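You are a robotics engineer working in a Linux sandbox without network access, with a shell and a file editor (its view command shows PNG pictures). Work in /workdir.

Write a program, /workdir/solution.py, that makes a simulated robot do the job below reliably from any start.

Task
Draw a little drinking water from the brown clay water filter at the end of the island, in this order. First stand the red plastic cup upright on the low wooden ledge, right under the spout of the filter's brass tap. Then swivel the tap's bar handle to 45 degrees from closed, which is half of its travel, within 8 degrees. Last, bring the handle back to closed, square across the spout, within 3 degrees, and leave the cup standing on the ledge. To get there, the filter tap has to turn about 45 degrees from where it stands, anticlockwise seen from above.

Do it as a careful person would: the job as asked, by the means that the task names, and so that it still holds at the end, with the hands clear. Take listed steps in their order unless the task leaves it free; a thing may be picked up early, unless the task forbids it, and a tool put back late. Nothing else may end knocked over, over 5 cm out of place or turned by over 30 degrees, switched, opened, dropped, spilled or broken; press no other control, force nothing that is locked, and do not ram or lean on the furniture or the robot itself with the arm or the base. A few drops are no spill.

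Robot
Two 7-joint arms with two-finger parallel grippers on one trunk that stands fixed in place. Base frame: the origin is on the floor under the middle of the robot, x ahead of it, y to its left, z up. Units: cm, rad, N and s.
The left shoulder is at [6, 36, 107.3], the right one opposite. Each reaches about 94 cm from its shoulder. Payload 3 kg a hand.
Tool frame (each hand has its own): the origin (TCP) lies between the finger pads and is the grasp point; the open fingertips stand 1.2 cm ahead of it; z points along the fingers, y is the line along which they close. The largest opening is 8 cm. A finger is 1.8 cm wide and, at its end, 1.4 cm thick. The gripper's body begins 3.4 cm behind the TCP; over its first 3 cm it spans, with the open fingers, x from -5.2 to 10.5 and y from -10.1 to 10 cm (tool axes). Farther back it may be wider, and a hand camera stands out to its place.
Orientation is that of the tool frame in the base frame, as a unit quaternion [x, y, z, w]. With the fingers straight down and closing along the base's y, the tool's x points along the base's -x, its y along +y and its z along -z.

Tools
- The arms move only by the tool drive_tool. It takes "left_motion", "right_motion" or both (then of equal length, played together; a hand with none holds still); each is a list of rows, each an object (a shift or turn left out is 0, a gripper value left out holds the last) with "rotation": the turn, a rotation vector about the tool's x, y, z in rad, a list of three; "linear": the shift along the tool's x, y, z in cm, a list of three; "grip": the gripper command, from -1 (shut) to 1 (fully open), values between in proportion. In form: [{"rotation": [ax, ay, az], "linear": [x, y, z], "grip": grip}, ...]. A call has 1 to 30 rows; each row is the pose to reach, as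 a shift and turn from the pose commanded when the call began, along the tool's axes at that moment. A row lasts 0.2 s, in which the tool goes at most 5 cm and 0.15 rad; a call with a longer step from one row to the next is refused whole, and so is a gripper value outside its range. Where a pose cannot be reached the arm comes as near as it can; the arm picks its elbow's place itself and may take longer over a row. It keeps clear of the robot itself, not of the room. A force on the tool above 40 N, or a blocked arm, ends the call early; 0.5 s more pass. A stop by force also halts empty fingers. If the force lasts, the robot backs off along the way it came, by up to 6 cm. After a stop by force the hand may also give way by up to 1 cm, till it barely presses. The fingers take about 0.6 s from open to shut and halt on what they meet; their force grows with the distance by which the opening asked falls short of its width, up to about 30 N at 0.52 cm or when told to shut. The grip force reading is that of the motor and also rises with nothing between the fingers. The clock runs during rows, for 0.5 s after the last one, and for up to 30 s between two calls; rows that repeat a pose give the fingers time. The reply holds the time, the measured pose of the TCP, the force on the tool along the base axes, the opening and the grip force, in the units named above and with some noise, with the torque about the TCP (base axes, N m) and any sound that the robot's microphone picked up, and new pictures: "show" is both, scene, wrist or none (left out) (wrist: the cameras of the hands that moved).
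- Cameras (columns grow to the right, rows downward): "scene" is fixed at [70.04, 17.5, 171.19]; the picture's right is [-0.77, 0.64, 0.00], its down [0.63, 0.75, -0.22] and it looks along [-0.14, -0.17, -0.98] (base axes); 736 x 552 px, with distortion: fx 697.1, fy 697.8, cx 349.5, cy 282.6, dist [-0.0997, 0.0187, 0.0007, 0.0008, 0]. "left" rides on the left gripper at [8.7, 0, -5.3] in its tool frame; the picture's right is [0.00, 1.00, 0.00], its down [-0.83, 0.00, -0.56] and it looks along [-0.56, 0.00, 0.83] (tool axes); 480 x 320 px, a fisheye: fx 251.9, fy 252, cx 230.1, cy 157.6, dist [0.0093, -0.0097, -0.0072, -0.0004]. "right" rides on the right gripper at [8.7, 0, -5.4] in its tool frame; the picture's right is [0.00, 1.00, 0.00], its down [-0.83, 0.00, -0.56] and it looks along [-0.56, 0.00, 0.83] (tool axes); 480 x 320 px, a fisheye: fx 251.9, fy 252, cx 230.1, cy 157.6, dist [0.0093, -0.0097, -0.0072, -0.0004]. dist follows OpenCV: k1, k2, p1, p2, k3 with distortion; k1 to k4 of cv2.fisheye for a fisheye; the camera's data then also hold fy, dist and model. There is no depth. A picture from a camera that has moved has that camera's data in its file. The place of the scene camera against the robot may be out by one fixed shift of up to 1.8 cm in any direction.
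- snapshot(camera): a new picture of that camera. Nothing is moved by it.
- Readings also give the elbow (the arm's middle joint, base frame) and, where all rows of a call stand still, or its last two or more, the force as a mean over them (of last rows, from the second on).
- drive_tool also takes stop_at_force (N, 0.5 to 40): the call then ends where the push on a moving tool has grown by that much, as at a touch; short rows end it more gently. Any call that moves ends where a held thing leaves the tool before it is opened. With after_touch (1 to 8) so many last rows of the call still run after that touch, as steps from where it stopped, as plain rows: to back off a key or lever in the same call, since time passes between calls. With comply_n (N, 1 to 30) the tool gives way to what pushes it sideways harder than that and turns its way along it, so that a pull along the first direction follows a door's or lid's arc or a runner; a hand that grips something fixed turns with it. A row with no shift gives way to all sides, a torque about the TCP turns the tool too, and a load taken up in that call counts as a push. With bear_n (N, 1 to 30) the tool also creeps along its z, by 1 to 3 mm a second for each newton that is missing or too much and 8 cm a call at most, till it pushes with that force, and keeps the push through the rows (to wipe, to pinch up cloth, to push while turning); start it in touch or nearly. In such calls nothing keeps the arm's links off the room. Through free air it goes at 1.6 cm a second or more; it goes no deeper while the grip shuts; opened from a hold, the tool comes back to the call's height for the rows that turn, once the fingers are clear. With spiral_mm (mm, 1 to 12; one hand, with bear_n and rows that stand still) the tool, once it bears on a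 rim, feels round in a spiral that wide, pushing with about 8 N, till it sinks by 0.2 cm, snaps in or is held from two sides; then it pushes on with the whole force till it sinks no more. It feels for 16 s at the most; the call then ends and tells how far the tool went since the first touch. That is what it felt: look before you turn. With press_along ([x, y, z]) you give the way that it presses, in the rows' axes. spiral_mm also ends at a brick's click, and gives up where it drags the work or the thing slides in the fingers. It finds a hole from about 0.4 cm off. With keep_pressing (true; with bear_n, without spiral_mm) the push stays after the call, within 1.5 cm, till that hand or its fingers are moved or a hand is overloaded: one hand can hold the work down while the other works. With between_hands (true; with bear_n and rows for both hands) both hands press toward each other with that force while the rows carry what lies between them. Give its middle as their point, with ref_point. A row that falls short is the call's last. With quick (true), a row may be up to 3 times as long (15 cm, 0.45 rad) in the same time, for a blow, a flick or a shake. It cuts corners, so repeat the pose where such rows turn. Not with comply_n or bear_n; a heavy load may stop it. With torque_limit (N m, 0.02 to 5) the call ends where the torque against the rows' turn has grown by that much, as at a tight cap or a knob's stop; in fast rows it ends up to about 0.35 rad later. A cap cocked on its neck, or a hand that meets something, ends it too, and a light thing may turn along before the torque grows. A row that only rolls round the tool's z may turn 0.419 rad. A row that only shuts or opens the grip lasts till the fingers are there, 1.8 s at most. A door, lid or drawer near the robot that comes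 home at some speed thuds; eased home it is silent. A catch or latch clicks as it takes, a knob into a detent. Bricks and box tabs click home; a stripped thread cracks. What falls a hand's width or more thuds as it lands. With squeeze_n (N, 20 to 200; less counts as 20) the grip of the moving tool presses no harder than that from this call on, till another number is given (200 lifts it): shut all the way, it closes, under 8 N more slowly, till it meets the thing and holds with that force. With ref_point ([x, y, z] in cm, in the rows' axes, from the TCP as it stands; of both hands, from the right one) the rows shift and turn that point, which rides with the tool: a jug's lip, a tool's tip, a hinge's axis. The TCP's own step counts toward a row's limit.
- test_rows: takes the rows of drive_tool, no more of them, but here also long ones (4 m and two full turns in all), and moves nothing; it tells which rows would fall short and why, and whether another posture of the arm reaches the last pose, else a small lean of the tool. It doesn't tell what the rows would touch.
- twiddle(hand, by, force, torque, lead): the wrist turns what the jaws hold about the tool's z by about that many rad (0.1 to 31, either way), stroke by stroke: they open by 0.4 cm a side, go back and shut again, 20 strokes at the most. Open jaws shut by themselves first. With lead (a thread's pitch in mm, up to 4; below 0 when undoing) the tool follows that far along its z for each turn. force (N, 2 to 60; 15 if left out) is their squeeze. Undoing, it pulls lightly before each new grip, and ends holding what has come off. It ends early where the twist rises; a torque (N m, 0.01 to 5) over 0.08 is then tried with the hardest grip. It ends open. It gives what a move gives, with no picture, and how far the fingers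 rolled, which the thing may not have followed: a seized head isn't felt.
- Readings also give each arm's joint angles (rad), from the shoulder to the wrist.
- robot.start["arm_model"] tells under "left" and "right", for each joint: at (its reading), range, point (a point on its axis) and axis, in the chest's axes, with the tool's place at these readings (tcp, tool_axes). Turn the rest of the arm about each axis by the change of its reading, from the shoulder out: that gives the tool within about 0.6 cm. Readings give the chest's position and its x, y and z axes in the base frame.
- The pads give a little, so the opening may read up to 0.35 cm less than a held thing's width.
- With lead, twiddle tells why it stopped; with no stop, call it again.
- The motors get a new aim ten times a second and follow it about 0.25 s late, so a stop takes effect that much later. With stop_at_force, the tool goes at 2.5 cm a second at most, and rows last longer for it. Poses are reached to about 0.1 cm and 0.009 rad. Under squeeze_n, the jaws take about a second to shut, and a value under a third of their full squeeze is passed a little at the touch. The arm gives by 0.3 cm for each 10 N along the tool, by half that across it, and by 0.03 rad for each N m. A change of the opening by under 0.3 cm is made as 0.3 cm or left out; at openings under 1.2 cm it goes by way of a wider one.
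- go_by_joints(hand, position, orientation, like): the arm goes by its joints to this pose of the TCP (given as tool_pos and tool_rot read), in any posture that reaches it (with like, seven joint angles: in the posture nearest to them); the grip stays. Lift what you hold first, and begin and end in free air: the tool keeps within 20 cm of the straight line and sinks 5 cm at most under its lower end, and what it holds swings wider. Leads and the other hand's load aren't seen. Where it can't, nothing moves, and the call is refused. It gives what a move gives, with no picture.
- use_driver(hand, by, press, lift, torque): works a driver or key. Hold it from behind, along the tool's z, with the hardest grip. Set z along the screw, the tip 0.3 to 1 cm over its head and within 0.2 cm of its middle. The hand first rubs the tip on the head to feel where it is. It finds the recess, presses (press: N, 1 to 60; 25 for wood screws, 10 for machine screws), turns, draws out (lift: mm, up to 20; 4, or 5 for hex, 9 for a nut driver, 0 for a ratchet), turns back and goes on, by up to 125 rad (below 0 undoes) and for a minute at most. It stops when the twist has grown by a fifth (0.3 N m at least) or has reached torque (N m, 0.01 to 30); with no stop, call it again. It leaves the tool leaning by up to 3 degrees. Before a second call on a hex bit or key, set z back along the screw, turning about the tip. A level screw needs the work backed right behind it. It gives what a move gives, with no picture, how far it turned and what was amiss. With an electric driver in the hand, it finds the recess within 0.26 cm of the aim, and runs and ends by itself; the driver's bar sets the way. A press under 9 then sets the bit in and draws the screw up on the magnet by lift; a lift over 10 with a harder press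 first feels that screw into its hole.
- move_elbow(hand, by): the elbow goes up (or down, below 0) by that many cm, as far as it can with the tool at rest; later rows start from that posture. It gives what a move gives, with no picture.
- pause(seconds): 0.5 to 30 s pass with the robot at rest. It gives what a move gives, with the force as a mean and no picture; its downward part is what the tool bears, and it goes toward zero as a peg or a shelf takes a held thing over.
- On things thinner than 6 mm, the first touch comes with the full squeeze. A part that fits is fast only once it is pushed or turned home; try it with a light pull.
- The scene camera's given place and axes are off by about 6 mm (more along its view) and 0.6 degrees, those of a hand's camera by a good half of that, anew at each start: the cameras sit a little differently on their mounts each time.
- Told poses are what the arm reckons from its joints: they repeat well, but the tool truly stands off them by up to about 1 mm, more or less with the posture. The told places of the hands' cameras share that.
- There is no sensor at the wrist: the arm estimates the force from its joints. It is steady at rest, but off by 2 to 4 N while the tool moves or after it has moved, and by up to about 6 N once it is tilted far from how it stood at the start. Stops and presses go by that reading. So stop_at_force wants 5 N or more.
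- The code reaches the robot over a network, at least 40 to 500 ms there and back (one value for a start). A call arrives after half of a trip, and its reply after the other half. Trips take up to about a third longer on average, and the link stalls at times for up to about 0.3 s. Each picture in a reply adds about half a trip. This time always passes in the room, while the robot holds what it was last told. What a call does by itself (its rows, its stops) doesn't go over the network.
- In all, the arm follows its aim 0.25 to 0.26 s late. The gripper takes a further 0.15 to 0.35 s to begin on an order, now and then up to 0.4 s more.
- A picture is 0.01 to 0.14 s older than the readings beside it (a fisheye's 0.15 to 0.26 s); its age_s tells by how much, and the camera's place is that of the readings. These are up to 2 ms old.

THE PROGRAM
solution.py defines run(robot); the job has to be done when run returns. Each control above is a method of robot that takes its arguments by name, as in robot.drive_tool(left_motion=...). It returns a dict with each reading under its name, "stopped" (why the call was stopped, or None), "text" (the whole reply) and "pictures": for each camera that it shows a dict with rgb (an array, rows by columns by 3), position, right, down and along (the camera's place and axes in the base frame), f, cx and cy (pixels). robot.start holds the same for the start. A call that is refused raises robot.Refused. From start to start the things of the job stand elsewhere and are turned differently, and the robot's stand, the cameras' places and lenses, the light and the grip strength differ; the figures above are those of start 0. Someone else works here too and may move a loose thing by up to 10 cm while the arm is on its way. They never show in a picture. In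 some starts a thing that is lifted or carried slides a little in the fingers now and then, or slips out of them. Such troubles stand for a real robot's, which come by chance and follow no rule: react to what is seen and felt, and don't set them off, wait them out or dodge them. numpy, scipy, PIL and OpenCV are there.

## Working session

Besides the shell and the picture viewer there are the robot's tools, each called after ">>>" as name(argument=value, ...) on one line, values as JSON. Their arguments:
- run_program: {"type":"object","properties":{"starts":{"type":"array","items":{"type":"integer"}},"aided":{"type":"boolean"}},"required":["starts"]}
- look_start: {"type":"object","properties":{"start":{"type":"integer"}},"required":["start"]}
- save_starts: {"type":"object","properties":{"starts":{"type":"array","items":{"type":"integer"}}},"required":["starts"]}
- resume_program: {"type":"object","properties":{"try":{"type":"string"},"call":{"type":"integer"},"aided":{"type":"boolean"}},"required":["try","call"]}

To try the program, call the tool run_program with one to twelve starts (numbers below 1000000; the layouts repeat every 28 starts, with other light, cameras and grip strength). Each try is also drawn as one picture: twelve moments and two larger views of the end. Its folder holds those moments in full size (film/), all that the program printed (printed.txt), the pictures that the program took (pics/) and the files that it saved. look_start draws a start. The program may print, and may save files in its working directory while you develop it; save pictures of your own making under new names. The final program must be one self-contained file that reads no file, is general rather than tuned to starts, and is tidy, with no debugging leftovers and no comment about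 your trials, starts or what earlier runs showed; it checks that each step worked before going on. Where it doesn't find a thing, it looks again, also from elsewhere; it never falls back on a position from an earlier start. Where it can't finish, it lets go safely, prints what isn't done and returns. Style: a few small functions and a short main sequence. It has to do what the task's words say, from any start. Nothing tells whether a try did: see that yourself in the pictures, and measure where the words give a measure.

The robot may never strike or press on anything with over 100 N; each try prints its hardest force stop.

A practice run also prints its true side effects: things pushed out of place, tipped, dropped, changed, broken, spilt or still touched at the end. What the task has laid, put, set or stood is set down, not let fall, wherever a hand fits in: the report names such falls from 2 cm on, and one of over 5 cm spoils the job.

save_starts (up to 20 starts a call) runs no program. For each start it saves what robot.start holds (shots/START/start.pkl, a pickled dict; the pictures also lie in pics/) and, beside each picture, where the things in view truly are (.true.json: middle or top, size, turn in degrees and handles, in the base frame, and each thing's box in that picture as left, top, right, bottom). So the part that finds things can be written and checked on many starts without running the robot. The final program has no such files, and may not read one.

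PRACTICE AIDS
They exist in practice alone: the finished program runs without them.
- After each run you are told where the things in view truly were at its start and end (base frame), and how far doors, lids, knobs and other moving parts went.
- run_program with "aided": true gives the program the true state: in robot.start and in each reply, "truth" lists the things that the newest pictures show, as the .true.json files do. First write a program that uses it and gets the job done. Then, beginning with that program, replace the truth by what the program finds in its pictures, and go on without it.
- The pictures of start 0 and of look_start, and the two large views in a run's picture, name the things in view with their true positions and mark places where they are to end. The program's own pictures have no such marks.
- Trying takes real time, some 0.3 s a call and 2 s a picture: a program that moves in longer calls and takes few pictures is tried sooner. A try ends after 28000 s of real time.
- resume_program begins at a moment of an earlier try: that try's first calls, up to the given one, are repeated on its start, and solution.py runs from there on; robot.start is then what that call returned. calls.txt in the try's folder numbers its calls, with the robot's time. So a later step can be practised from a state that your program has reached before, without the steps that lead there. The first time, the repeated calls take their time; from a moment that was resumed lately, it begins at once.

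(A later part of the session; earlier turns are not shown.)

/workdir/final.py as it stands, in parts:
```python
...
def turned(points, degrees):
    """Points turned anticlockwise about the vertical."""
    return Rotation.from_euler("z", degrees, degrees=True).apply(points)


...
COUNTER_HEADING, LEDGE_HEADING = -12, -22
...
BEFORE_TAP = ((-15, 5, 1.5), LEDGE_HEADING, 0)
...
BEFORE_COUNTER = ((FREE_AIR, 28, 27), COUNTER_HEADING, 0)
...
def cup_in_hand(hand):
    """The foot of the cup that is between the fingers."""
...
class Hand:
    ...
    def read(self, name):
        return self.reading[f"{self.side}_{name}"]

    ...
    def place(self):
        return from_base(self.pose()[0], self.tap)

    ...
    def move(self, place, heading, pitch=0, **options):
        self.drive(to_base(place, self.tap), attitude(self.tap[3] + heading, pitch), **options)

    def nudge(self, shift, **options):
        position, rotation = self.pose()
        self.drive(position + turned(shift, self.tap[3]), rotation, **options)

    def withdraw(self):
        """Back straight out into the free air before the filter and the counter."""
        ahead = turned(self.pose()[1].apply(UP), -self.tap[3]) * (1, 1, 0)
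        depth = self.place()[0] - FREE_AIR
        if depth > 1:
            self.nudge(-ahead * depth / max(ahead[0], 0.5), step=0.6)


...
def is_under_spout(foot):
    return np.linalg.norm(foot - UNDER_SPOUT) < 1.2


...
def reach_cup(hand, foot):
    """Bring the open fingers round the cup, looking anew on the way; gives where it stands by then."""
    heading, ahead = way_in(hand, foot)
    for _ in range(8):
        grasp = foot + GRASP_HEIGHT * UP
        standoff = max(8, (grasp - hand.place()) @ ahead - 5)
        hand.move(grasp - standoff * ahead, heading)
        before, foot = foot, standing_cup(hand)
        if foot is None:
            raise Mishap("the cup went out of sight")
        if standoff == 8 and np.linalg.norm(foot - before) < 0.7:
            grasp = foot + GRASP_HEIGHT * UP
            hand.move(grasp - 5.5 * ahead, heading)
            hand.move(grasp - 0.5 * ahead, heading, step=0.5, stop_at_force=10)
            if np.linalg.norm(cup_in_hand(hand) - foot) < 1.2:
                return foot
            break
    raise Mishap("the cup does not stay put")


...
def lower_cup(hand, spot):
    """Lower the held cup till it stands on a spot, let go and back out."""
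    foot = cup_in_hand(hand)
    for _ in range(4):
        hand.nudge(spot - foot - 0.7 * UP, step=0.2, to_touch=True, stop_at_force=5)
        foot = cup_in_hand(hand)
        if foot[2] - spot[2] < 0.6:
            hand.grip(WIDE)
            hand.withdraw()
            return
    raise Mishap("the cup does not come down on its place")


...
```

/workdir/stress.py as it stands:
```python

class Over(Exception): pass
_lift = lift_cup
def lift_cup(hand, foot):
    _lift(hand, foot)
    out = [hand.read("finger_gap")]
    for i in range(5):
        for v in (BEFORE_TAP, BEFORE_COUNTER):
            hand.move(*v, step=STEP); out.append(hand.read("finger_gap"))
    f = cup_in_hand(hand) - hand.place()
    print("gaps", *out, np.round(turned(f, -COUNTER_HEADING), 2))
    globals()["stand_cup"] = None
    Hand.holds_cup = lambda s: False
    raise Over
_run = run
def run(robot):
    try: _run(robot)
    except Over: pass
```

>>> run_program(starts=[214,215,220,231,233], aided=true)

```text
start 214: the program ran to its end; ended at 87 s after 45 calls; force stops 0; side effects: cup red is still touched; picture: runs/022_start214/film.png
truly, at the start (base frame, cm): plastic cup middle [78.5, 12.1, 96.3], turned -45.0 degrees; filter's cup ledge top [53.4, 1.8, 52.6], turned -45.0 degrees; filter tap middle [55.9, -0.7, 73.7], turned to 0.0 degrees (shut 0.0, open 90.0); filter lid middle [66.5, -11.3, 105.5], turned -45.0 degrees; filter's top pot middle [66.5, -11.3, 95.5], turned -45.0 degrees
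truly, at the end (base frame, cm): plastic cup middle [67.0, 27.6, 99.2], turned -52.0 degrees; filter's cup ledge top [53.4, 1.8, 52.6], turned -45.0 degrees; filter tap middle [55.9, -0.7, 73.7], turned to 0.0 degrees (shut 0.0, open 90.0); ice shaver disc middle [98.6, 18.8, 109.5], turned to 0.0 degrees (shut 0.0, open 360.0); ice shaver middle [99.7, 17.0, 104.0], turned -135.0 degrees; ice shaver pusher middle [99.1, 19.2, 113.1], turned to -0.0 degrees (shut 0.0, open 115.0); filter lid middle [66.5, -11.3, 105.5], turned -45.0 degrees; filter's top pot middle [66.5, -11.3, 95.5], turned -45.0 degrees
truly, parts that move: filter tap turns from 0 (shut) to 90 (open) degrees: 0 at the start, 0 to 0 on the way, 0 at the end; ice shaver pusher turns from 0 (shut) to 115 (open) degrees: -0 at the start, -0 to -0 on the way, -0 at the end; ice shaver disc turns from 0 (shut) to 360 (open) degrees: 0 at the start, 0 to 0 on the way, 0 at the end; ice shaver wheel turns from 0 (shut) to 360 (open) degrees: 0 at the start, 0 to 0 on the way, 0 at the end
gaps 7.04 6.96 6.96 6.96 6.96 6.96 6.96 6.96 6.96 6.96 6.96 [ 1.04  0.13 -6.49]

start 215: the program ran to its end; ended at 91 s after 45 calls; force stops 0; side effects: cup red is still touched; picture: runs/022_start215/film.png
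truly, at the start (base frame, cm): plastic cup middle [75.0, 1.4, 96.3], turned -45.0 degrees; filter's cup ledge top [49.9, -8.8, 52.6], turned -45.0 degrees; filter tap middle [52.3, -11.3, 73.7], turned to 0.0 degrees (shut 0.0, open 90.0); filter lid middle [62.9, -21.9, 105.5], turned -45.0 degrees; filter's top pot middle [62.9, -21.9, 95.5], turned -45.0 degrees
truly, at the end (base frame, cm): plastic cup middle [62.6, 17.4, 99.0], turned -45.0 degrees; filter's cup ledge top [49.9, -8.8, 52.6], turned -45.0 degrees; filter tap middle [52.3, -11.3, 73.7], turned to 0.0 degrees (shut 0.0, open 90.0); ice shaver disc middle [95.1, 8.1, 109.5], turned to 0.0 degrees (shut 0.0, open 360.0); ice shaver middle [96.2, 6.4, 104.0], turned -135.0 degrees; ice shaver pusher middle [95.5, 8.6, 113.1], turned to -0.0 degrees (shut 0.0, open 115.0); filter lid middle [62.9, -21.9, 105.5], turned -45.0 degrees; filter's top pot middle [62.9, -21.9, 95.5], turned -45.0 degrees
truly, parts that move: filter tap turns from 0 (shut) to 90 (open) degrees: 0 at the start, 0 to 0 on the way, 0 at the end; ice shaver pusher turns from 0 (shut) to 115 (open) degrees: -0 at the start, -0 to -0 on the way, -0 at the end; ice shaver disc turns from 0 (shut) to 360 (open) degrees: 0 at the start, 0 to 0 on the way, 0 at the end; ice shaver wheel turns from 0 (shut) to 360 (open) degrees: 0 at the start, 0 to 0 on the way, 0 at the end
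gaps 7.16 7.16 7.16 7.16 7.16 7.16 7.16 7.16 7.16 7.16 7.16 [ 0.59 -0.14 -6.51]

start 220: the program ran to its end; ended at 89 s after 45 calls; force stops 0; side effects: cup red is still touched; picture: runs/022_start220/film.png
truly, at the start (base frame, cm): plastic cup middle [78.5, 5.0, 96.3], turned -45.0 degrees; filter's cup ledge top [53.4, -5.3, 52.6], turned -45.0 degrees; filter tap middle [55.9, -7.8, 73.7], turned to 0.0 degrees (shut 0.0, open 90.0); filter lid middle [66.5, -18.4, 105.5], turned -45.0 degrees; filter's top pot middle [66.5, -18.4, 95.5], turned -45.0 degrees; ice shaver disc middle [98.6, 11.7, 109.5], turned to 0.0 degrees (shut 0.0, open 360.0)
truly, at the end (base frame, cm): plastic cup middle [66.8, 20.4, 100.6], turned -56.0 degrees; filter's cup ledge top [53.4, -5.3, 52.6], turned -45.0 degrees; filter tap middle [55.9, -7.8, 73.7], turned to 0.0 degrees (shut 0.0, open 90.0); ice shaver disc middle [98.6, 11.7, 109.5], turned to 0.0 degrees (shut 0.0, open 360.0); ice shaver middle [99.7, 9.9, 104.0], turned -135.0 degrees; ice shaver pusher middle [99.1, 12.1, 113.1], turned to -0.0 degrees (shut 0.0, open 115.0); filter lid middle [66.5, -18.4, 105.5], turned -45.0 degrees; filter's top pot middle [66.5, -18.4, 95.5], turned -45.0 degrees
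truly, parts that move: filter tap turns from 0 (shut) to 90 (open) degrees: 0 at the start, 0 to 0 on the way, 0 at the end; ice shaver disc turns from 0 (shut) to 360 (open) degrees: 0 at the start, 0 to 0 on the way, 0 at the end; ice shaver pusher turns from 0 (shut) to 115 (open) degrees: -0 at the start, -0 to -0 on the way, -0 at the end; ice shaver wheel turns from 0 (shut) to 360 (open) degrees: 0 at the start, 0 to 0 on the way, 0 at the end
gaps 7.19 7.06 6.96 6.86 6.83 6.73 6.73 6.73 6.73 6.73 6.73 [ 1.37 -0.18 -5.12]

start 231: the program ran to its end; ended at 88 s after 45 calls; force stops 0; side effects: cup red is still touched; picture: runs/022_start231/film.png
truly, at the start (base frame, cm): plastic cup middle [78.5, 4.9, 96.3], turned -45.0 degrees; filter's cup ledge top [53.4, -5.3, 52.6], turned -45.0 degrees; filter tap middle [55.9, -7.8, 73.7], turned to 0.0 degrees (shut 0.0, open 90.0); filter lid middle [66.5, -18.4, 105.5], turned -45.0 degrees; filter's top pot middle [66.5, -18.4, 95.5], turned -45.0 degrees
truly, at the end (base frame, cm): plastic cup middle [66.3, 20.8, 99.0], turned -45.0 degrees; filter's cup ledge top [53.4, -5.3, 52.6], turned -45.0 degrees; filter tap middle [55.9, -7.8, 73.7], turned to 0.0 degrees (shut 0.0, open 90.0); ice shaver disc middle [98.6, 11.7, 109.5], turned to 0.0 degrees (shut 0.0, open 360.0); ice shaver middle [99.7, 9.9, 104.0], turned -135.0 degrees; ice shaver pusher middle [99.1, 12.1, 113.1], turned to -0.0 degrees (shut 0.0, open 115.0); filter lid middle [66.5, -18.4, 105.5], turned -45.0 degrees; filter's top pot middle [66.5, -18.4, 95.5], turned -45.0 degrees
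truly, parts that move: filter tap turns from 0 (shut) to 90 (open) degrees: 0 at the start, 0 to 0 on the way, 0 at the end; ice shaver pusher turns from 0 (shut) to 115 (open) degrees: -0 at the start, -0 to -0 on the way, -0 at the end; ice shaver disc turns from 0 (shut) to 360 (open) degrees: 0 at the start, 0 to 0 on the way, 0 at the end; ice shaver wheel turns from 0 (shut) to 360 (open) degrees: 0 at the start, 0 to 0 on the way, 0 at the end
gaps 7.14 7.14 7.14 7.14 7.14 7.14 7.14 7.14 7.14 7.14 7.14 [ 0.62  0.02 -6.47]

start 233: the program ran to its end; ended at 85 s after 45 calls; force stops 0; side effects: cup red is still touched; picture: runs/022_start233/film.png
truly, at the start (base frame, cm): plastic cup middle [49.0, -52.0, 96.3], turned -90.0 degrees; filter's cup ledge top [24.0, -41.5, 52.6], turned -90.0 degrees; filter tap middle [24.0, -45.0, 73.7], turned to 0.0 degrees (shut 0.0, open 90.0); filter lid middle [24.0, -60.0, 105.5], turned -90.0 degrees; ice shaver pusher middle [68.6, -61.5, 113.1], turned to -0.0 degrees (shut 0.0, open 115.0); ice shaver disc middle [68.0, -61.5, 109.5], turned to 0.0 degrees (shut 0.0, open 360.0); filter's top pot middle [24.0, -60.0, 95.5], turned -90.0 degrees; ice shaver middle [67.5, -63.5, 104.0], turned 180.0 degrees
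truly, at the end (base frame, cm): plastic cup middle [52.0, -32.8, 99.0], turned -90.0 degrees; filter's cup ledge top [24.0, -41.5, 52.6], turned -90.0 degrees; filter tap middle [24.0, -45.0, 73.7], turned to 0.0 degrees (shut 0.0, open 90.0); ice shaver disc middle [68.0, -61.5, 109.5], turned to 0.0 degrees (shut 0.0, open 360.0); ice shaver middle [67.5, -63.5, 104.0], turned 180.0 degrees; ice shaver pusher middle [68.6, -61.5, 113.1], turned to -0.0 degrees (shut 0.0, open 115.0); filter lid middle [24.0, -60.0, 105.5], turned -90.0 degrees; filter's top pot middle [24.0, -60.0, 95.5], turned -90.0 degrees
truly, parts that move: filter tap turns from 0 (shut) to 90 (open) degrees: 0 at the start, 0 to 0 on the way, 0 at the end; ice shaver pusher turns from 0 (shut) to 115 (open) degrees: -0 at the start, -0 to -0 on the way, -0 at the end; ice shaver disc turns from 0 (shut) to 360 (open) degrees: 0 at the start, 0 to 0 on the way, 0 at the end; ice shaver wheel turns from 0 (shut) to 360 (open) degrees: 0 at the start, 0 to 0 on the way, 0 at the end
gaps 7.18 7.18 7.18 7.18 7.18 7.18 7.18 7.18 7.18 7.18 7.18 [ 0.47  0.02 -6.49]
```

```bash
cd /workdir && cat > depth.py <<'E'

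class Over(Exception): pass
def lift_cup(hand, foot):
    ahead = turned((1, 0, 0), COUNTER_HEADING)
    f0 = cup_in_hand(hand)
    for i in range(8):
        hand.nudge(0.2 * ahead, step=0.1)
        f = cup_in_hand(hand)
        print("cup-tcp", np.round(turned(f - hand.place(), -COUNTER_HEADING), 2), "moved", np.round(turned(f - f0, -COUNTER_HEADING), 2))
    hand.withdraw()
    raise Over
_run = run
def run(robot):
    try: _run(robot)
    except Over: pass
E
cat final.py devtail.py depth.py > solution.py
```

```text
(no output)
```

>>> run_program(starts=[220,233], aided=true)

```text
start 220: the program ran to its end; ended at 64 s after 48 calls; force stops 0; side effects: none; picture: runs/023_start220/film.png
truly, at the start (base frame, cm): plastic cup middle [78.5, 5.0, 96.3], turned -45.0 degrees; filter's cup ledge top [53.4, -5.3, 52.6], turned -45.0 degrees; filter tap middle [55.9, -7.8, 73.7], turned to 0.0 degrees (shut 0.0, open 90.0); filter lid middle [66.5, -18.4, 105.5], turned -45.0 degrees; filter's top pot middle [66.5, -18.4, 95.5], turned -45.0 degrees; ice shaver disc middle [98.6, 11.7, 109.5], turned to 0.0 degrees (shut 0.0, open 360.0)
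truly, at the end (base frame, cm): plastic cup middle [79.2, 4.0, 96.3], turned -39.0 degrees; filter's cup ledge top [53.4, -5.3, 52.6], turned -45.0 degrees; filter tap middle [55.9, -7.8, 73.7], turned to 0.0 degrees (shut 0.0, open 90.0); ice shaver middle [99.7, 9.9, 104.0], turned -135.0 degrees; ice shaver pusher middle [99.1, 12.1, 113.1], turned to -0.0 degrees (shut 0.0, open 115.0); filter's top pot middle [66.5, -18.4, 95.5], turned -45.0 degrees; filter lid middle [66.5, -18.4, 105.5], turned -45.0 degrees
truly, parts that move: filter tap turns from 0 (shut) to 90 (open) degrees: 0 at the start, 0 to 0 on the way, 0 at the end; ice shaver disc turns from 0 (shut) to 360 (open) degrees: 0 at the start, 0 to 0 on the way, 0 at the end; ice shaver pusher turns from 0 (shut) to 115 (open) degrees: -0 at the start, -0 to -0 on the way, -0 at the end; ice shaver wheel turns from 0 (shut) to 360 (open) degrees: 0 at the start, 0 to 0 on the way, 0 at the end
cup-tcp [ 0.37  0.04 -6.54] moved [-0.01  0.    0.01]
cup-tcp [ 0.24  0.07 -6.59] moved [ 0.09 -0.    0.01]
cup-tcp [ 0.21  0.05 -6.58] moved [ 0.33 -0.02  0.03]
cup-tcp [ 0.19  0.04 -6.53] moved [ 0.48  0.02 -0.  ]
cup-tcp [ 0.19  0.03 -6.53] moved [0.64 0.03 0.  ]
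cup-tcp [ 0.2   0.02 -6.53] moved [ 0.88 -0.01  0.  ]
cup-tcp [ 0.16  0.02 -6.58] moved [ 1.02  0.01 -0.01]
cup-tcp [ 0.13  0.03 -6.57] moved [1.21 0.   0.02]

start 233: the program ran to its end; ended at 61 s after 48 calls; force stops 0; side effects: none; picture: runs/023_start233/film.png
truly, at the start (base frame, cm): plastic cup middle [49.0, -52.0, 96.3], turned -90.0 degrees; filter's cup ledge top [24.0, -41.5, 52.6], turned -90.0 degrees; filter tap middle [24.0, -45.0, 73.7], turned to 0.0 degrees (shut 0.0, open 90.0); filter lid middle [24.0, -60.0, 105.5], turned -90.0 degrees; ice shaver pusher middle [68.6, -61.5, 113.1], turned to -0.0 degrees (shut 0.0, open 115.0); ice shaver disc middle [68.0, -61.5, 109.5], turned to 0.0 degrees (shut 0.0, open 360.0); filter's top pot middle [24.0, -60.0, 95.5], turned -90.0 degrees; ice shaver middle [67.5, -63.5, 104.0], turned 180.0 degrees
truly, at the end (base frame, cm): plastic cup middle [48.7, -53.1, 96.3], turned -85.0 degrees; filter's cup ledge top [24.0, -41.5, 52.6], turned -90.0 degrees; filter tap middle [24.0, -45.0, 73.7], turned to 0.0 degrees (shut 0.0, open 90.0); ice shaver disc middle [68.0, -61.5, 109.5], turned to 0.0 degrees (shut 0.0, open 360.0); ice shaver middle [67.5, -63.5, 104.0], turned 180.0 degrees; ice shaver pusher middle [68.6, -61.5, 113.1], turned to -0.0 degrees (shut 0.0, open 115.0); filter's top pot middle [24.0, -60.0, 95.5], turned -90.0 degrees; filter lid middle [24.0, -60.0, 105.5], turned -90.0 degrees
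truly, parts that move: filter tap turns from 0 (shut) to 90 (open) degrees: 0 at the start, 0 to 0 on the way, 0 at the end; ice shaver pusher turns from 0 (shut) to 115 (open) degrees: -0 at the start, -0 to -0 on the way, -0 at the end; ice shaver disc turns from 0 (shut) to 360 (open) degrees: 0 at the start, 0 to 0 on the way, 0 at the end; ice shaver wheel turns from 0 (shut) to 360 (open) degrees: 0 at the start, 0 to 0 on the way, 0 at the end
cup-tcp [ 0.33  0.14 -6.5 ] moved [ 0.01  0.03 -0.02]
cup-tcp [ 0.1   0.12 -6.49] moved [-0.01  0.04 -0.01]
cup-tcp [ 0.05  0.13 -6.52] moved [ 0.17  0.03 -0.03]
cup-tcp [ 0.06  0.15 -6.52] moved [ 0.38  0.07 -0.02]
cup-tcp [ 0.01  0.18 -6.52] moved [ 0.49  0.03 -0.03]
cup-tcp [ 0.01  0.16 -6.59] moved [ 0.69  0.04 -0.03]
cup-tcp [-0.03  0.14 -6.62] moved [ 0.85  0.04 -0.05]
cup-tcp [-0.02  0.15 -6.59] moved [ 1.09  0.02 -0.03]
```

```bash
cd /workdir && python3 - <<'E'
s=open('final.py').read()
def rep(a,b):
    global s
    assert s.count(a)==1,a
    s=s.replace(a,b)
rep("hand.move(grasp - 0.5 * ahead, heading, step=0.5, stop_at_force=10)","hand.move(grasp - 0.1 * ahead, heading, step=0.5, stop_at_force=10)")
rep('''    """Lower the held cup till it stands on a spot, let go and back out."""
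    foot = cup_in_hand(hand)
    for _ in range(4):''','''    """Lower the held cup onto a spot, or as near as the gripper's body allows, let go and back out."""
    foot = cup_in_hand(hand)
    for slack in (0.6, 0.6, 0.6, 1.8):''')
rep("if foot[2] - spot[2] < 0.6:","if foot[2] - spot[2] < slack:")
open('final.py','w').write(s)
E
(cat final.py devtail.py; echo "STEP=2.5"; cat stress.py) > solution.py
```

```text
(no output)
```

>>> run_program(starts=[214,220,1008,1002,216,234], aided=true)

```text
start 214: the program ran to its end; ended at 89 s after 45 calls; force stops 0; side effects: cup red is still touched; picture: runs/024_start214/film.png
truly, at the start (base frame, cm): plastic cup middle [78.5, 12.1, 96.3], turned -45.0 degrees; filter's cup ledge top [53.4, 1.8, 52.6], turned -45.0 degrees; filter tap middle [55.9, -0.7, 73.7], turned to 0.0 degrees (shut 0.0, open 90.0); filter lid middle [66.5, -11.3, 105.5], turned -45.0 degrees; filter's top pot middle [66.5, -11.3, 95.5], turned -45.0 degrees
truly, at the end (base frame, cm): plastic cup middle [66.6, 28.3, 99.3], turned -46.0 degrees; filter's cup ledge top [53.4, 1.8, 52.6], turned -45.0 degrees; filter tap middle [55.9, -0.7, 73.7], turned to 0.0 degrees (shut 0.0, open 90.0); ice shaver disc middle [98.6, 18.8, 109.5], turned to 0.0 degrees (shut 0.0, open 360.0); ice shaver middle [99.7, 17.0, 104.0], turned -135.0 degrees; ice shaver pusher middle [99.1, 19.2, 113.1], turned to -0.0 degrees (shut 0.0, open 115.0); filter lid middle [66.5, -11.3, 105.5], turned -45.0 degrees; filter's top pot middle [66.5, -11.3, 95.5], turned -45.0 degrees
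truly, parts that move: filter tap turns from 0 (shut) to 90 (open) degrees: 0 at the start, 0 to 0 on the way, 0 at the end; ice shaver pusher turns from 0 (shut) to 115 (open) degrees: -0 at the start, -0 to -0 on the way, -0 at the end; ice shaver disc turns from 0 (shut) to 360 (open) degrees: 0 at the start, 0 to 0 on the way, 0 at the end; ice shaver wheel turns from 0 (shut) to 360 (open) degrees: 0 at the start, 0 to 0 on the way, 0 at the end
gaps 7.19 7.19 7.19 7.13 7.12 7.12 7.12 7.12 7.12 7.12 7.12 [-0.01  0.01 -6.04]

start 220: the program ran to its end; ended at 89 s after 47 calls; force stops 0; side effects: cup red is still touched; picture: runs/024_start220/film.png
truly, at the start (base frame, cm): plastic cup middle [78.5, 5.0, 96.3], turned -45.0 degrees; filter's cup ledge top [53.4, -5.3, 52.6], turned -45.0 degrees; filter tap middle [55.9, -7.8, 73.7], turned to 0.0 degrees (shut 0.0, open 90.0); filter lid middle [66.5, -18.4, 105.5], turned -45.0 degrees; filter's top pot middle [66.5, -18.4, 95.5], turned -45.0 degrees; ice shaver disc middle [98.6, 11.7, 109.5], turned to 0.0 degrees (shut 0.0, open 360.0)
truly, at the end (base frame, cm): plastic cup middle [66.5, 20.7, 99.6], turned -56.0 degrees; filter's cup ledge top [53.4, -5.3, 52.6], turned -45.0 degrees; filter tap middle [55.9, -7.8, 73.7], turned to 0.0 degrees (shut 0.0, open 90.0); ice shaver disc middle [98.6, 11.7, 109.5], turned to 0.0 degrees (shut 0.0, open 360.0); ice shaver middle [99.7, 9.9, 104.0], turned -135.0 degrees; ice shaver pusher middle [99.1, 12.1, 113.1], turned to -0.0 degrees (shut 0.0, open 115.0); filter lid middle [66.5, -18.4, 105.5], turned -45.0 degrees; filter's top pot middle [66.5, -18.4, 95.5], turned -45.0 degrees
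truly, parts that move: filter tap turns from 0 (shut) to 90 (open) degrees: 0 at the start, 0 to 0 on the way, 0 at the end; ice shaver disc turns from 0 (shut) to 360 (open) degrees: 0 at the start, 0 to 0 on the way, 0 at the end; ice shaver pusher turns from 0 (shut) to 115 (open) degrees: -0 at the start, -0 to -0 on the way, -0 at the end; ice shaver wheel turns from 0 (shut) to 360 (open) degrees: 0 at the start, 0 to 0 on the way, 0 at the end
gaps 7.13 7.1 7.1 7.1 6.9 6.9 6.9 6.86 6.86 6.86 6.86 [ 0.61 -0.13 -5.97]

start 1008: the program ran to its end; ended at 84 s after 45 calls; force stops 0; side effects: cup red is still touched; picture: runs/024_start1008/film.png
truly, at the start (base frame, cm): plastic cup middle [78.5, 12.1, 96.3], turned -45.0 degrees; filter's cup ledge top [53.4, 1.8, 52.6], turned -45.0 degrees; filter tap middle [55.9, -0.7, 73.7], turned to 0.0 degrees (shut 0.0, open 90.0); filter lid middle [66.5, -11.3, 105.5], turned -45.0 degrees; filter's top pot middle [66.5, -11.3, 95.5], turned -45.0 degrees
truly, at the end (base frame, cm): plastic cup middle [66.6, 28.1, 99.9], turned -47.0 degrees; filter's cup ledge top [53.4, 1.8, 52.6], turned -45.0 degrees; filter tap middle [55.9, -0.7, 73.7], turned to 0.0 degrees (shut 0.0, open 90.0); ice shaver disc middle [98.6, 18.8, 109.5], turned to 0.0 degrees (shut 0.0, open 360.0); ice shaver middle [99.7, 17.0, 104.0], turned -135.0 degrees; ice shaver pusher middle [99.1, 19.2, 113.1], turned to -0.0 degrees (shut 0.0, open 115.0); filter lid middle [66.5, -11.3, 105.5], turned -45.0 degrees; filter's top pot middle [66.5, -11.3, 95.5], turned -45.0 degrees
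truly, parts that move: filter tap turns from 0 (shut) to 90 (open) degrees: 0 at the start, 0 to 0 on the way, 0 at the end; ice shaver pusher turns from 0 (shut) to 115 (open) degrees: -0 at the start, -0 to -0 on the way, -0 at the end; ice shaver disc turns from 0 (shut) to 360 (open) degrees: 0 at the start, 0 to 0 on the way, 0 at the end; ice shaver wheel turns from 0 (shut) to 360 (open) degrees: 0 at the start, 0 to 0 on the way, 0 at the end
gaps 7.16 7.16 7.16 7.16 7.16 7.16 7.16 7.08 7.08 7.08 7.08 [ 0.08  0.01 -5.81]

start 1002: the program ran to its end; ended at 110 s after 45 calls; force stops 0; side effects: cup red is still touched; picture: runs/024_start1002/film.png
truly, at the start (base frame, cm): plastic cup middle [58.7, 14.8, 96.3], turned 45.0 degrees; filter's cup ledge top [68.9, -10.3, 52.6], turned 45.0 degrees; filter tap middle [71.4, -7.8, 73.7], turned to 0.0 degrees (shut 0.0, open 90.0); ice shaver pusher middle [51.5, 35.4, 113.1], turned to -0.0 degrees (shut 0.0, open 115.0); ice shaver disc middle [52.0, 35.0, 109.5], turned to 0.0 degrees (shut 0.0, open 360.0); ice shaver middle [53.7, 36.1, 104.0], turned -45.0 degrees; ice shaver wheel middle [46.6, 49.6, 112.2], turned to 0.0 degrees (shut 0.0, open 360.0); filter lid middle [82.0, 2.8, 105.5], turned 45.0 degrees; filter's top pot middle [82.0, 2.8, 95.5], turned 45.0 degrees
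truly, at the end (base frame, cm): plastic cup middle [42.8, 2.9, 99.8], turned 34.0 degrees; filter's cup ledge top [68.9, -10.3, 52.6], turned 45.0 degrees; filter tap middle [71.4, -7.8, 73.7], turned to 0.0 degrees (shut 0.0, open 90.0); ice shaver pusher middle [51.5, 35.4, 113.1], turned to -0.0 degrees (shut 0.0, open 115.0); ice shaver wheel middle [46.6, 49.6, 112.2], turned to 0.0 degrees (shut 0.0, open 360.0); ice shaver disc middle [52.0, 35.0, 109.5], turned to 0.0 degrees (shut 0.0, open 360.0); ice shaver middle [53.7, 36.1, 104.0], turned -45.0 degrees; scale pan middle [50.9, 67.9, 112.7], turned 45.0 degrees; market scale plate middle [50.9, 67.9, 109.8], slid to -0.0 (shut -0.3, open 2.2); filter lid middle [82.0, 2.8, 105.5], turned 45.0 degrees; filter's top pot middle [82.0, 2.8, 95.5], turned 45.0 degrees
truly, parts that move: filter tap turns from 0 (shut) to 90 (open) degrees: 0 at the start, 0 to 0 on the way, 0 at the end; ice shaver pusher turns from 0 (shut) to 115 (open) degrees: -0 at the start, -0 to -0 on the way, -0 at the end; ice shaver disc turns from 0 (shut) to 360 (open) degrees: 0 at the start, 0 to 0 on the way, 0 at the end; ice shaver wheel turns from 0 (shut) to 360 (open) degrees: 0 at the start, 0 to 0 on the way, 0 at the end; market scale plate slides from -3 (shut) to 22 (open) mm: -0 at the start, -0 to -0 on the way, -0 at the end
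gaps 7.14 7.03 6.92 6.8 6.8 6.8 6.8 6.8 6.8 6.8 6.8 [ 0.37  0.13 -5.71]

start 216: the program ran to its end; ended at 96 s after 45 calls; force stops 0; side effects: cup red is still touched; picture: runs/024_start216/film.png
truly, at the start (base frame, cm): plastic cup middle [75.0, 1.4, 96.3], turned -45.0 degrees; filter's cup ledge top [49.9, -8.8, 52.6], turned -45.0 degrees; filter tap middle [52.3, -11.3, 73.7], turned to 0.0 degrees (shut 0.0, open 90.0); filter lid middle [62.9, -21.9, 105.5], turned -45.0 degrees; filter's top pot middle [62.9, -21.9, 95.5], turned -45.0 degrees; ice shaver pusher middle [95.5, 8.6, 113.1], turned to -0.0 degrees (shut 0.0, open 115.0); ice shaver disc middle [95.1, 8.1, 109.5], turned to 0.0 degrees (shut 0.0, open 360.0); ice shaver middle [96.2, 6.4, 104.0], turned -135.0 degrees
truly, at the end (base frame, cm): plastic cup middle [62.6, 17.5, 99.1], turned -45.0 degrees; filter's cup ledge top [49.9, -8.8, 52.6], turned -45.0 degrees; filter tap middle [52.3, -11.3, 73.7], turned to 0.0 degrees (shut 0.0, open 90.0); ice shaver disc middle [95.1, 8.1, 109.5], turned to 0.0 degrees (shut 0.0, open 360.0); ice shaver middle [96.2, 6.4, 104.0], turned -135.0 degrees; ice shaver pusher middle [95.5, 8.6, 113.1], turned to -0.0 degrees (shut 0.0, open 115.0); filter lid middle [62.9, -21.9, 105.5], turned -45.0 degrees; filter's top pot middle [62.9, -21.9, 95.5], turned -45.0 degrees
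truly, parts that move: filter tap turns from 0 (shut) to 90 (open) degrees: 0 at the start, 0 to 0 on the way, 0 at the end; ice shaver pusher turns from 0 (shut) to 115 (open) degrees: -0 at the start, -0 to -0 on the way, -0 at the end; ice shaver disc turns from 0 (shut) to 360 (open) degrees: 0 at the start, 0 to 0 on the way, 0 at the end; ice shaver wheel turns from 0 (shut) to 360 (open) degrees: 0 at the start, 0 to 0 on the way, 0 at the end
gaps 7.17 7.17 7.17 7.17 7.17 7.17 7.17 7.17 7.17 7.14 7.17 [ 0.16 -0.16 -6.39]

start 234: the program ran to its end; ended at 89 s after 49 calls; force stops 0; side effects: cup red is still touched; picture: runs/024_start234/film.png
truly, at the start (base frame, cm): plastic cup middle [49.0, -52.0, 96.3], turned -90.0 degrees; filter's cup ledge top [24.0, -41.5, 52.6], turned -90.0 degrees; filter tap middle [24.0, -45.0, 73.7], turned to 0.0 degrees (shut 0.0, open 90.0); filter lid middle [24.0, -60.0, 105.5], turned -90.0 degrees; filter's top pot middle [24.0, -60.0, 95.5], turned -90.0 degrees; ice shaver disc middle [68.0, -61.5, 109.5], turned to 0.0 degrees (shut 0.0, open 360.0); ice shaver pusher middle [68.6, -61.5, 113.1], turned to -0.0 degrees (shut 0.0, open 115.0); ice shaver middle [67.5, -63.5, 104.0], turned 180.0 degrees
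truly, at the end (base frame, cm): plastic cup middle [51.9, -32.1, 99.5], turned -101.0 degrees; filter's cup ledge top [24.0, -41.5, 52.6], turned -90.0 degrees; filter tap middle [24.0, -45.0, 73.7], turned to 0.0 degrees (shut 0.0, open 90.0); ice shaver disc middle [68.0, -61.5, 109.5], turned to 0.0 degrees (shut 0.0, open 360.0); ice shaver middle [67.5, -63.5, 104.0], turned 180.0 degrees; ice shaver pusher middle [68.6, -61.5, 113.1], turned to -0.0 degrees (shut 0.0, open 115.0); filter lid middle [24.0, -60.0, 105.5], turned -90.0 degrees; filter's top pot middle [24.0, -60.0, 95.5], turned -90.0 degrees
truly, parts that move: filter tap turns from 0 (shut) to 90 (open) degrees: 0 at the start, 0 to 0 on the way, 0 at the end; ice shaver disc turns from 0 (shut) to 360 (open) degrees: 0 at the start, 0 to 0 on the way, 0 at the end; ice shaver pusher turns from 0 (shut) to 115 (open) degrees: -0 at the start, -0 to -0 on the way, -0 at the end; ice shaver wheel turns from 0 (shut) to 360 (open) degrees: 0 at the start, 0 to 0 on the way, 0 at the end
gaps 7.0 6.86 6.86 6.86 6.86 6.86 6.86 6.86 6.86 6.86 6.86 [ 0.45  0.09 -5.96]
```

```bash
cd /workdir && cat > stress2.py <<'E'

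_lift = lift_cup
ONCE = []
def lift_cup(hand, foot):
    _lift(hand, foot)
    if ONCE: return
    ONCE.append(1)
    for i in range(14):
        for v in (BEFORE_TAP, BEFORE_COUNTER):
            hand.move(*v, step=2.5)
        if hand.read("finger_gap") < 6.66: break
    print("cycles", i, np.round(turned(cup_in_hand(hand) - hand.place(), -COUNTER_HEADING), 2), hand.read("finger_gap"))
E
(sed 's/grasp - 0.1 \* ahead/grasp - 0.65 * ahead/' final.py; cat devtail.py stress2.py) > solution.py
```

```text
(no output)
```

>>> run_program(starts=[1008,1002,220], aided=true)

```text
start 1008: the program ran to its end; ended at 191 s after 107 calls; force stops 0; side effects: none; picture: runs/025_start1008/film.png
truly, at the start (base frame, cm): plastic cup middle [78.5, 12.1, 96.3], turned -45.0 degrees; filter's cup ledge top [53.4, 1.8, 52.6], turned -45.0 degrees; filter tap middle [55.9, -0.7, 73.7], turned to 0.0 degrees (shut 0.0, open 90.0); filter lid middle [66.5, -11.3, 105.5], turned -45.0 degrees; filter's top pot middle [66.5, -11.3, 95.5], turned -45.0 degrees
truly, at the end (base frame, cm): plastic cup middle [53.4, 1.7, 57.4], turned -67.0 degrees; filter's cup ledge top [53.4, 1.8, 52.6], turned -45.0 degrees; filter tap middle [55.9, -0.7, 73.7], turned to 0.0 degrees (shut 0.0, open 90.0); filter's top pot middle [66.5, -11.3, 95.5], turned -45.0 degrees; filter lid middle [66.5, -11.3, 105.5], turned -45.0 degrees
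truly, parts that move: filter tap turns from 0 (shut) to 90 (open) degrees: 0 at the start, 0 to 44.2 on the way, 0 at the end; ice shaver pusher turns from 0 (shut) to 115 (open) degrees: -0 at the start, -0 to -0 on the way, -0 at the end; ice shaver disc turns from 0 (shut) to 360 (open) degrees: 0 at the start, 0 to 0 on the way, 0 at the end; ice shaver wheel turns from 0 (shut) to 360 (open) degrees: 0 at the start, 0 to 0 on the way, 0 at the end
cycles 6 [ 1.57 -0.03 -4.53] 6.58
MISHAP ('the cup does not stand under the spout',)
Done: the cup stands under the spout, and the tap was half open and is shut again.

start 1002: the program ran to its end; ended at 179 s after 76 calls; force stops 0; side effects: none; picture: runs/025_start1002/film.png
truly, at the start (base frame, cm): plastic cup middle [58.7, 14.8, 96.3], turned 45.0 degrees; filter's cup ledge top [68.9, -10.3, 52.6], turned 45.0 degrees; filter tap middle [71.4, -7.8, 73.7], turned to 0.0 degrees (shut 0.0, open 90.0); ice shaver pusher middle [51.5, 35.4, 113.1], turned to -0.0 degrees (shut 0.0, open 115.0); ice shaver disc middle [52.0, 35.0, 109.5], turned to 0.0 degrees (shut 0.0, open 360.0); ice shaver middle [53.7, 36.1, 104.0], turned -45.0 degrees; ice shaver wheel middle [46.6, 49.6, 112.2], turned to 0.0 degrees (shut 0.0, open 360.0); filter lid middle [82.0, 2.8, 105.5], turned 45.0 degrees; filter's top pot middle [82.0, 2.8, 95.5], turned 45.0 degrees
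truly, at the end (base frame, cm): plastic cup middle [67.9, -10.6, 57.4], turned 24.0 degrees; filter's cup ledge top [68.9, -10.3, 52.6], turned 45.0 degrees; filter tap middle [71.4, -7.8, 73.7], turned to 0.0 degrees (shut 0.0, open 90.0); ice shaver pusher middle [51.5, 35.4, 113.1], turned to -0.0 degrees (shut 0.0, open 115.0); ice shaver wheel middle [46.6, 49.6, 112.2], turned to 0.0 degrees (shut 0.0, open 360.0); ice shaver disc middle [52.0, 35.0, 109.5], turned to 0.0 degrees (shut 0.0, open 360.0); filter's top pot middle [82.0, 2.8, 95.5], turned 45.0 degrees; ice shaver middle [53.7, 36.1, 104.0], turned -45.0 degrees; scale pan middle [50.9, 67.9, 112.7], turned 45.0 degrees; filter lid middle [82.0, 2.8, 105.5], turned 45.0 degrees
truly, parts that move: filter tap turns from 0 (shut) to 90 (open) degrees: 0 at the start, 0 to 46 on the way, 0 at the end; ice shaver pusher turns from 0 (shut) to 115 (open) degrees: -0 at the start, -0 to -0 on the way, -0 at the end; ice shaver disc turns from 0 (shut) to 360 (open) degrees: 0 at the start, 0 to 0 on the way, 0 at the end; ice shaver wheel turns from 0 (shut) to 360 (open) degrees: 0 at the start, 0 to 0 on the way, 0 at the end; market scale plate slides from -3 (shut) to 22 (open) mm: -0 at the start, -0 to -0 on the way, -0 at the end
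cycles 4 [ 1.68  0.1  -5.01] 6.65
Done: the cup stands under the spout, and the tap was half open and is shut again.

start 220: the program ran to its end; ended at 210 s after 110 calls; force stops 0; side effects: cup red is still touched; picture: runs/025_start220/film.png
truly, at the start (base frame, cm): plastic cup middle [78.5, 5.0, 96.3], turned -45.0 degrees; filter's cup ledge top [53.4, -5.3, 52.6], turned -45.0 degrees; filter tap middle [55.9, -7.8, 73.7], turned to 0.0 degrees (shut 0.0, open 90.0); filter lid middle [66.5, -18.4, 105.5], turned -45.0 degrees; filter's top pot middle [66.5, -18.4, 95.5], turned -45.0 degrees; ice shaver disc middle [98.6, 11.7, 109.5], turned to 0.0 degrees (shut 0.0, open 360.0)
truly, at the end (base frame, cm): plastic cup middle [56.1, 12.5, 122.0], turned -79.0 degrees; filter's cup ledge top [53.4, -5.3, 52.6], turned -45.0 degrees; filter tap middle [55.9, -7.8, 73.7], turned to 0.0 degrees (shut 0.0, open 90.0); filter lid middle [66.5, -18.4, 105.5], turned -45.0 degrees; filter's top pot middle [66.5, -18.4, 95.5], turned -45.0 degrees; ice shaver pusher middle [99.1, 12.1, 113.1], turned to -0.0 degrees (shut 0.0, open 115.0); ice shaver disc middle [98.6, 11.7, 109.5], turned to 0.0 degrees (shut 0.0, open 360.0)
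truly, parts that move: filter tap turns from 0 (shut) to 90 (open) degrees: 0 at the start, 0 to 0 on the way, 0 at the end; ice shaver disc turns from 0 (shut) to 360 (open) degrees: 0 at the start, 0 to 0 on the way, 0 at the end; ice shaver pusher turns from 0 (shut) to 115 (open) degrees: -0 at the start, -0 to -0 on the way, -0 at the end; ice shaver wheel turns from 0 (shut) to 360 (open) degrees: 0 at the start, 0 to 0 on the way, 0 at the end
cycles 6 [ 1.6  -0.2  -4.19] 6.6
MISHAP ('the cup does not come down on its place',)
MISHAP ('the cup does not come down on its place',)
MISHAP ('the cup does not come down on its place',)
MISHAP ('the red cup is not seen standing on the counter or the ledge',)
MISHAP ('the red cup is not seen standing on the counter or the ledge',)
Not done: stand the cup under the spout; open the tap halfway and shut it again; leave the cup standing on the ledge (the red cup is not seen standing on the counter or the ledge).
```

```bash
cd /workdir && for d in runs/025*; do echo $d; grep -E "nudge<lower_cup|fit cup_in_hand<lower|standing_cup<find_cup<check" $d/dev.txt | sed 's/ q \[[^]]*\]//' | cut -c1-125; done
```

```text
runs/025_start1002
    fit cup_in_hand<lower_cup<set_cup (array([ -3.58,   0.01, -18.58]), np.float64(0.9136663921372643))
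nudge<lower_cup<set_cup t 128.6 [ -5.03   0.51 -15.79] F [1.0, 1.6, -1.3] gap 6.65 17.7 ["stopped in row 13 (right hand): the
    fit cup_in_hand<lower_cup<set_cup (array([ -3.56,   0.01, -20.78]), np.float64(0.9234527303796822))
    fit standing_cup<find_cup<check_cup (array([-4.59,  0.5 ]), np.float64(0.9749737025727807))
    fit standing_cup<find_cup<check_cup (array([-4.59,  0.49]), np.float64(0.9765273852278629))
runs/025_start1008
    fit cup_in_hand<lower_cup<set_cup (array([ -3.57,   0.11, -18.59]), np.float64(0.9150683862579131))
nudge<lower_cup<set_cup t 113.3 [ -5.     0.79 -15.96] F [-2.6, -0.7, 5.6] gap 6.58 16.5 ["stopped in row 12 (left hand): the
    fit cup_in_hand<lower_cup<set_cup (array([ -3.38,   0.06, -20.58]), np.float64(0.9206928500379212))
nudge<lower_cup<set_cup t 115.3 [ -4.97   0.78 -15.97] F [-2.2, -1.2, 6.9] gap 6.58 16.9 ["stopped in row 3 (left hand): the 
    fit cup_in_hand<lower_cup<set_cup (array([ -3.36,   0.06, -20.6 ]), np.float64(0.9213295877620471))
    fit standing_cup<find_cup<check_cup (array([-4.76,  0.77]), np.float64(0.9732491649850845))
    fit cup_in_hand<lower_cup<set_cup (array([ -3.57,  -0.06, -18.68]), np.float64(0.977856495479987))
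nudge<lower_cup<set_cup t 154.1 [ -4.19   0.26 -14.61] F [-0.8, -2.7, 4.5] gap 6.93 17.7 ["stopped in row 16 (left hand): the
    fit cup_in_hand<lower_cup<set_cup (array([ -3.5 ,   0.  , -21.21]), np.float64(0.9799522560888261))
    fit standing_cup<find_cup<check_cup (array([-3.45,  0.08]), np.float64(0.9804523151129155))
    fit standing_cup<find_cup<check_cup (array([-3.46,  0.05]), np.float64(0.9804104503928405))
runs/025_start220
    fit cup_in_hand<lower_cup<set_cup (array([ -3.57,   0.03, -18.11]), np.float64(0.9159107620817605))
nudge<lower_cup<set_cup t 117.6 [ -4.97   0.85 -16.1 ] F [0.8, -2.0, 2.7] gap 6.44 18.1 ["stopped in row 8 (left hand): the f
    fit cup_in_hand<lower_cup<set_cup (array([ -3.53,   0.1 , -19.32]), np.float64(0.9189075854079488))
nudge<lower_cup<set_cup t 119.9 [ -4.94   0.85 -16.11] F [-1.0, -0.6, 2.4] gap 6.44 17.4 ["stopped in row 3 (left hand): the 
    fit cup_in_hand<lower_cup<set_cup (array([ -3.53,   0.13, -19.29]), np.float64(0.9169328298460359))
nudge<lower_cup<set_cup t 122.1 [ -4.99   0.89 -16.11] F [-1.1, -0.6, 3.0] gap 6.44 18.2 ["stopped in row 2 (left hand): the 
    fit cup_in_hand<lower_cup<set_cup (array([ -3.53,   0.1 , -19.31]), np.float64(0.9168802783387623))
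nudge<lower_cup<set_cup t 124.3 [ -4.97   0.86 -16.11] F [-2.5, -0.4, 2.3] gap 6.44 17.8 ["stopped in row 2 (left hand): the 
    fit cup_in_hand<lower_cup<set_cup (array([ -3.5 ,   0.11, -19.32]), np.float64(0.9159367155239138))
    fit cup_in_hand<lower_cup<set_cup (array([ -3.66,   0.14, -18.67]), np.float64(0.9140009398307343))
nudge<lower_cup<set_cup t 141.7 [ -5.03   0.91 -16.1 ] F [-0.7, -1.6, 2.1] gap 6.44 17.8 ["stopped in row 6 (left hand): the 
    fit cup_in_hand<lower_cup<set_cup (array([ -3.62,   0.21, -19.3 ]), np.float64(0.9163785928986821))
nudge<lower_cup<set_cup t 143.8 [ -5.07   0.95 -16.09] F [-1.7, -1.4, 4.5] gap 6.44 18.2 ["stopped in row 2 (left hand): the 
    fit cup_in_hand<lower_cup<set_cup (array([ -3.57,   0.2 , -19.32]), np.float64(0.9145493333099228))
nudge<lower_cup<set_cup t 146.1 [ -5.08   0.93 -16.09] F [0.0, -0.9, 5.3] gap 6.44 18.4 ["stopped in row 3 (left hand): the f
    fit cup_in_hand<lower_cup<set_cup (array([ -3.6 ,   0.18, -19.32]), np.float64(0.9171339104428766))
nudge<lower_cup<set_cup t 148.2 [ -5.08   0.92 -16.09] F [-0.8, -0.8, 3.5] gap 6.44 17.6 ["stopped in row 2 (left hand): the 
    fit cup_in_hand<lower_cup<set_cup (array([ -3.61,   0.15, -19.31]), np.float64(0.9150720587791537))
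    fit cup_in_hand<lower_cup<set_cup (array([ 6.98, 24.86, 20.25]), np.float64(0.8981050653007755))
nudge<lower_cup<set_cup t 167.5 [ 5.35 25.42 22.82] F [-1.0, -2.8, 2.2] gap 6.44 19.1 ["stopped in row 5 (left hand): the for
    fit cup_in_hand<lower_cup<set_cup (array([ 7.  , 24.88, 19.76]), np.float64(0.8983550476787144))
nudge<lower_cup<set_cup t 169.9 [ 5.36 25.42 22.81] F [-1.0, -1.8, 3.5] gap 6.44 19.3 ["stopped in row 3 (left hand): the for
    fit cup_in_hand<lower_cup<set_cup (array([ 7.01, 24.86, 19.75]), np.float64(0.8989788509315594))
nudge<lower_cup<set_cup t 172.2 [ 5.38 25.4  22.79] F [-0.4, -3.5, 2.1] gap 6.44 19.5 ["stopped in row 3 (left hand): the for
    fit cup_in_hand<lower_cup<set_cup (array([ 7.05, 24.88, 19.72]), np.float64(0.8993727530766121))
nudge<lower_cup<set_cup t 174.4 [ 5.39 25.39 22.78] F [-0.7, -4.0, 1.6] gap 6.44 19.1 ["stopped in row 3 (left hand): the for
    fit cup_in_hand<lower_cup<set_cup (array([ 7.03, 24.83, 19.79]), np.float64(0.9005759465653086))
```

```bash
cd /workdir && sed -i 's/for slack in (0.6, 0.6, 0.6, 1.8):/for slack in (0.6, 0.6, 0.6, 3):/; s/return np.linalg.norm(foot - UNDER_SPOUT) < 1.2/return np.linalg.norm(foot - UNDER_SPOUT) < 1/' final.py && diff final_v3.py final.py; (sed 's/grasp - 0.1 \* ahead/grasp - 0.65 * ahead/' final.py; cat devtail.py; sed 's/< 6.66/< 6.55/' stress2.py) > solution.py
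```

```text
318c318
<             self.nudge(-ahead * depth / max(ahead[0], 0.5), step=2)
---
>             self.nudge(-ahead * depth / max(ahead[0], 0.5), step=0.6)
394c394
<     return np.linalg.norm(foot - UNDER_SPOUT) < 1.2
---
>     return np.linalg.norm(foot - UNDER_SPOUT) < 1
422c422
<             hand.move(grasp - 0.5 * ahead, heading, step=0.5, stop_at_force=10)
---
>             hand.move(grasp - 0.1 * ahead, heading, step=0.5, stop_at_force=10)
442c442
<     """Lower the held cup till it stands on a spot, let go and back out."""
---
>     """Lower the held cup onto a spot, or as near as the gripper's body allows, let go and back out."""
444c444
<     for _ in range(4):
---
>     for slack in (0.6, 0.6, 0.6, 3):
447c447
<         if foot[2] - spot[2] < 0.6:
---
>         if foot[2] - spot[2] < slack:
```

>>> run_program(starts=[220,1008], aided=true)

```text
start 220: the program ran to its end; ended at 251 s after 127 calls; force stops 0; side effects: none; picture: runs/026_start220/film.png
truly, at the start (base frame, cm): plastic cup middle [78.5, 5.0, 96.3], turned -45.0 degrees; filter's cup ledge top [53.4, -5.3, 52.6], turned -45.0 degrees; filter tap middle [55.9, -7.8, 73.7], turned to 0.0 degrees (shut 0.0, open 90.0); filter lid middle [66.5, -18.4, 105.5], turned -45.0 degrees; filter's top pot middle [66.5, -18.4, 95.5], turned -45.0 degrees; ice shaver disc middle [98.6, 11.7, 109.5], turned to 0.0 degrees (shut 0.0, open 360.0)
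truly, at the end (base frame, cm): plastic cup middle [53.4, -5.3, 57.4], turned -63.0 degrees; filter's cup ledge top [53.4, -5.3, 52.6], turned -45.0 degrees; filter tap middle [55.9, -7.8, 73.7], turned to 0.0 degrees (shut 0.0, open 90.0); filter's top pot middle [66.5, -18.4, 95.5], turned -45.0 degrees; filter lid middle [66.5, -18.4, 105.5], turned -45.0 degrees
truly, parts that move: filter tap turns from 0 (shut) to 90 (open) degrees: 0 at the start, 0 to 45.2 on the way, 0 at the end; ice shaver disc turns from 0 (shut) to 360 (open) degrees: 0 at the start, 0 to 0 on the way, 0 at the end; ice shaver pusher turns from 0 (shut) to 115 (open) degrees: -0 at the start, -0 to -0 on the way, -0 at the end; ice shaver wheel turns from 0 (shut) to 360 (open) degrees: 0 at the start, 0 to 0 on the way, 0 at the end
cycles 13 [ 1.65 -0.19 -4.1 ] 6.57
MISHAP ('the cup does not stand under the spout',)
Done: the cup stands under the spout, and the tap was half open and is shut again.

start 1008: the program ran to its end; ended at 200 s after 102 calls; force stops 0; side effects: plastic cup was let fall 2 cm into its place; picture: runs/026_start1008/film.png
truly, at the start (base frame, cm): plastic cup middle [78.5, 12.1, 96.3], turned -45.0 degrees; filter's cup ledge top [53.4, 1.8, 52.6], turned -45.0 degrees; filter tap middle [55.9, -0.7, 73.7], turned to 0.0 degrees (shut 0.0, open 90.0); filter lid middle [66.5, -11.3, 105.5], turned -45.0 degrees; filter's top pot middle [66.5, -11.3, 95.5], turned -45.0 degrees
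truly, at the end (base frame, cm): plastic cup middle [53.1, 2.0, 57.4], turned -68.0 degrees; filter's cup ledge top [53.4, 1.8, 52.6], turned -45.0 degrees; filter tap middle [55.9, -0.7, 73.7], turned to 0.0 degrees (shut 0.0, open 90.0); filter's top pot middle [66.5, -11.3, 95.5], turned -45.0 degrees; filter lid middle [66.5, -11.3, 105.5], turned -45.0 degrees
truly, parts that move: filter tap turns from 0 (shut) to 90 (open) degrees: 0 at the start, 0 to 44.5 on the way, 0 at the end; ice shaver pusher turns from 0 (shut) to 115 (open) degrees: -0 at the start, -0 to -0 on the way, -0 at the end; ice shaver disc turns from 0 (shut) to 360 (open) degrees: 0 at the start, 0 to 0 on the way, 0 at the end; ice shaver wheel turns from 0 (shut) to 360 (open) degrees: 0 at the start, 0 to 0 on the way, 0 at the end
cycles 12 [ 1.41 -0.08 -3.46] 6.47
Done: the cup stands under the spout, and the tap was half open and is shut again.
```

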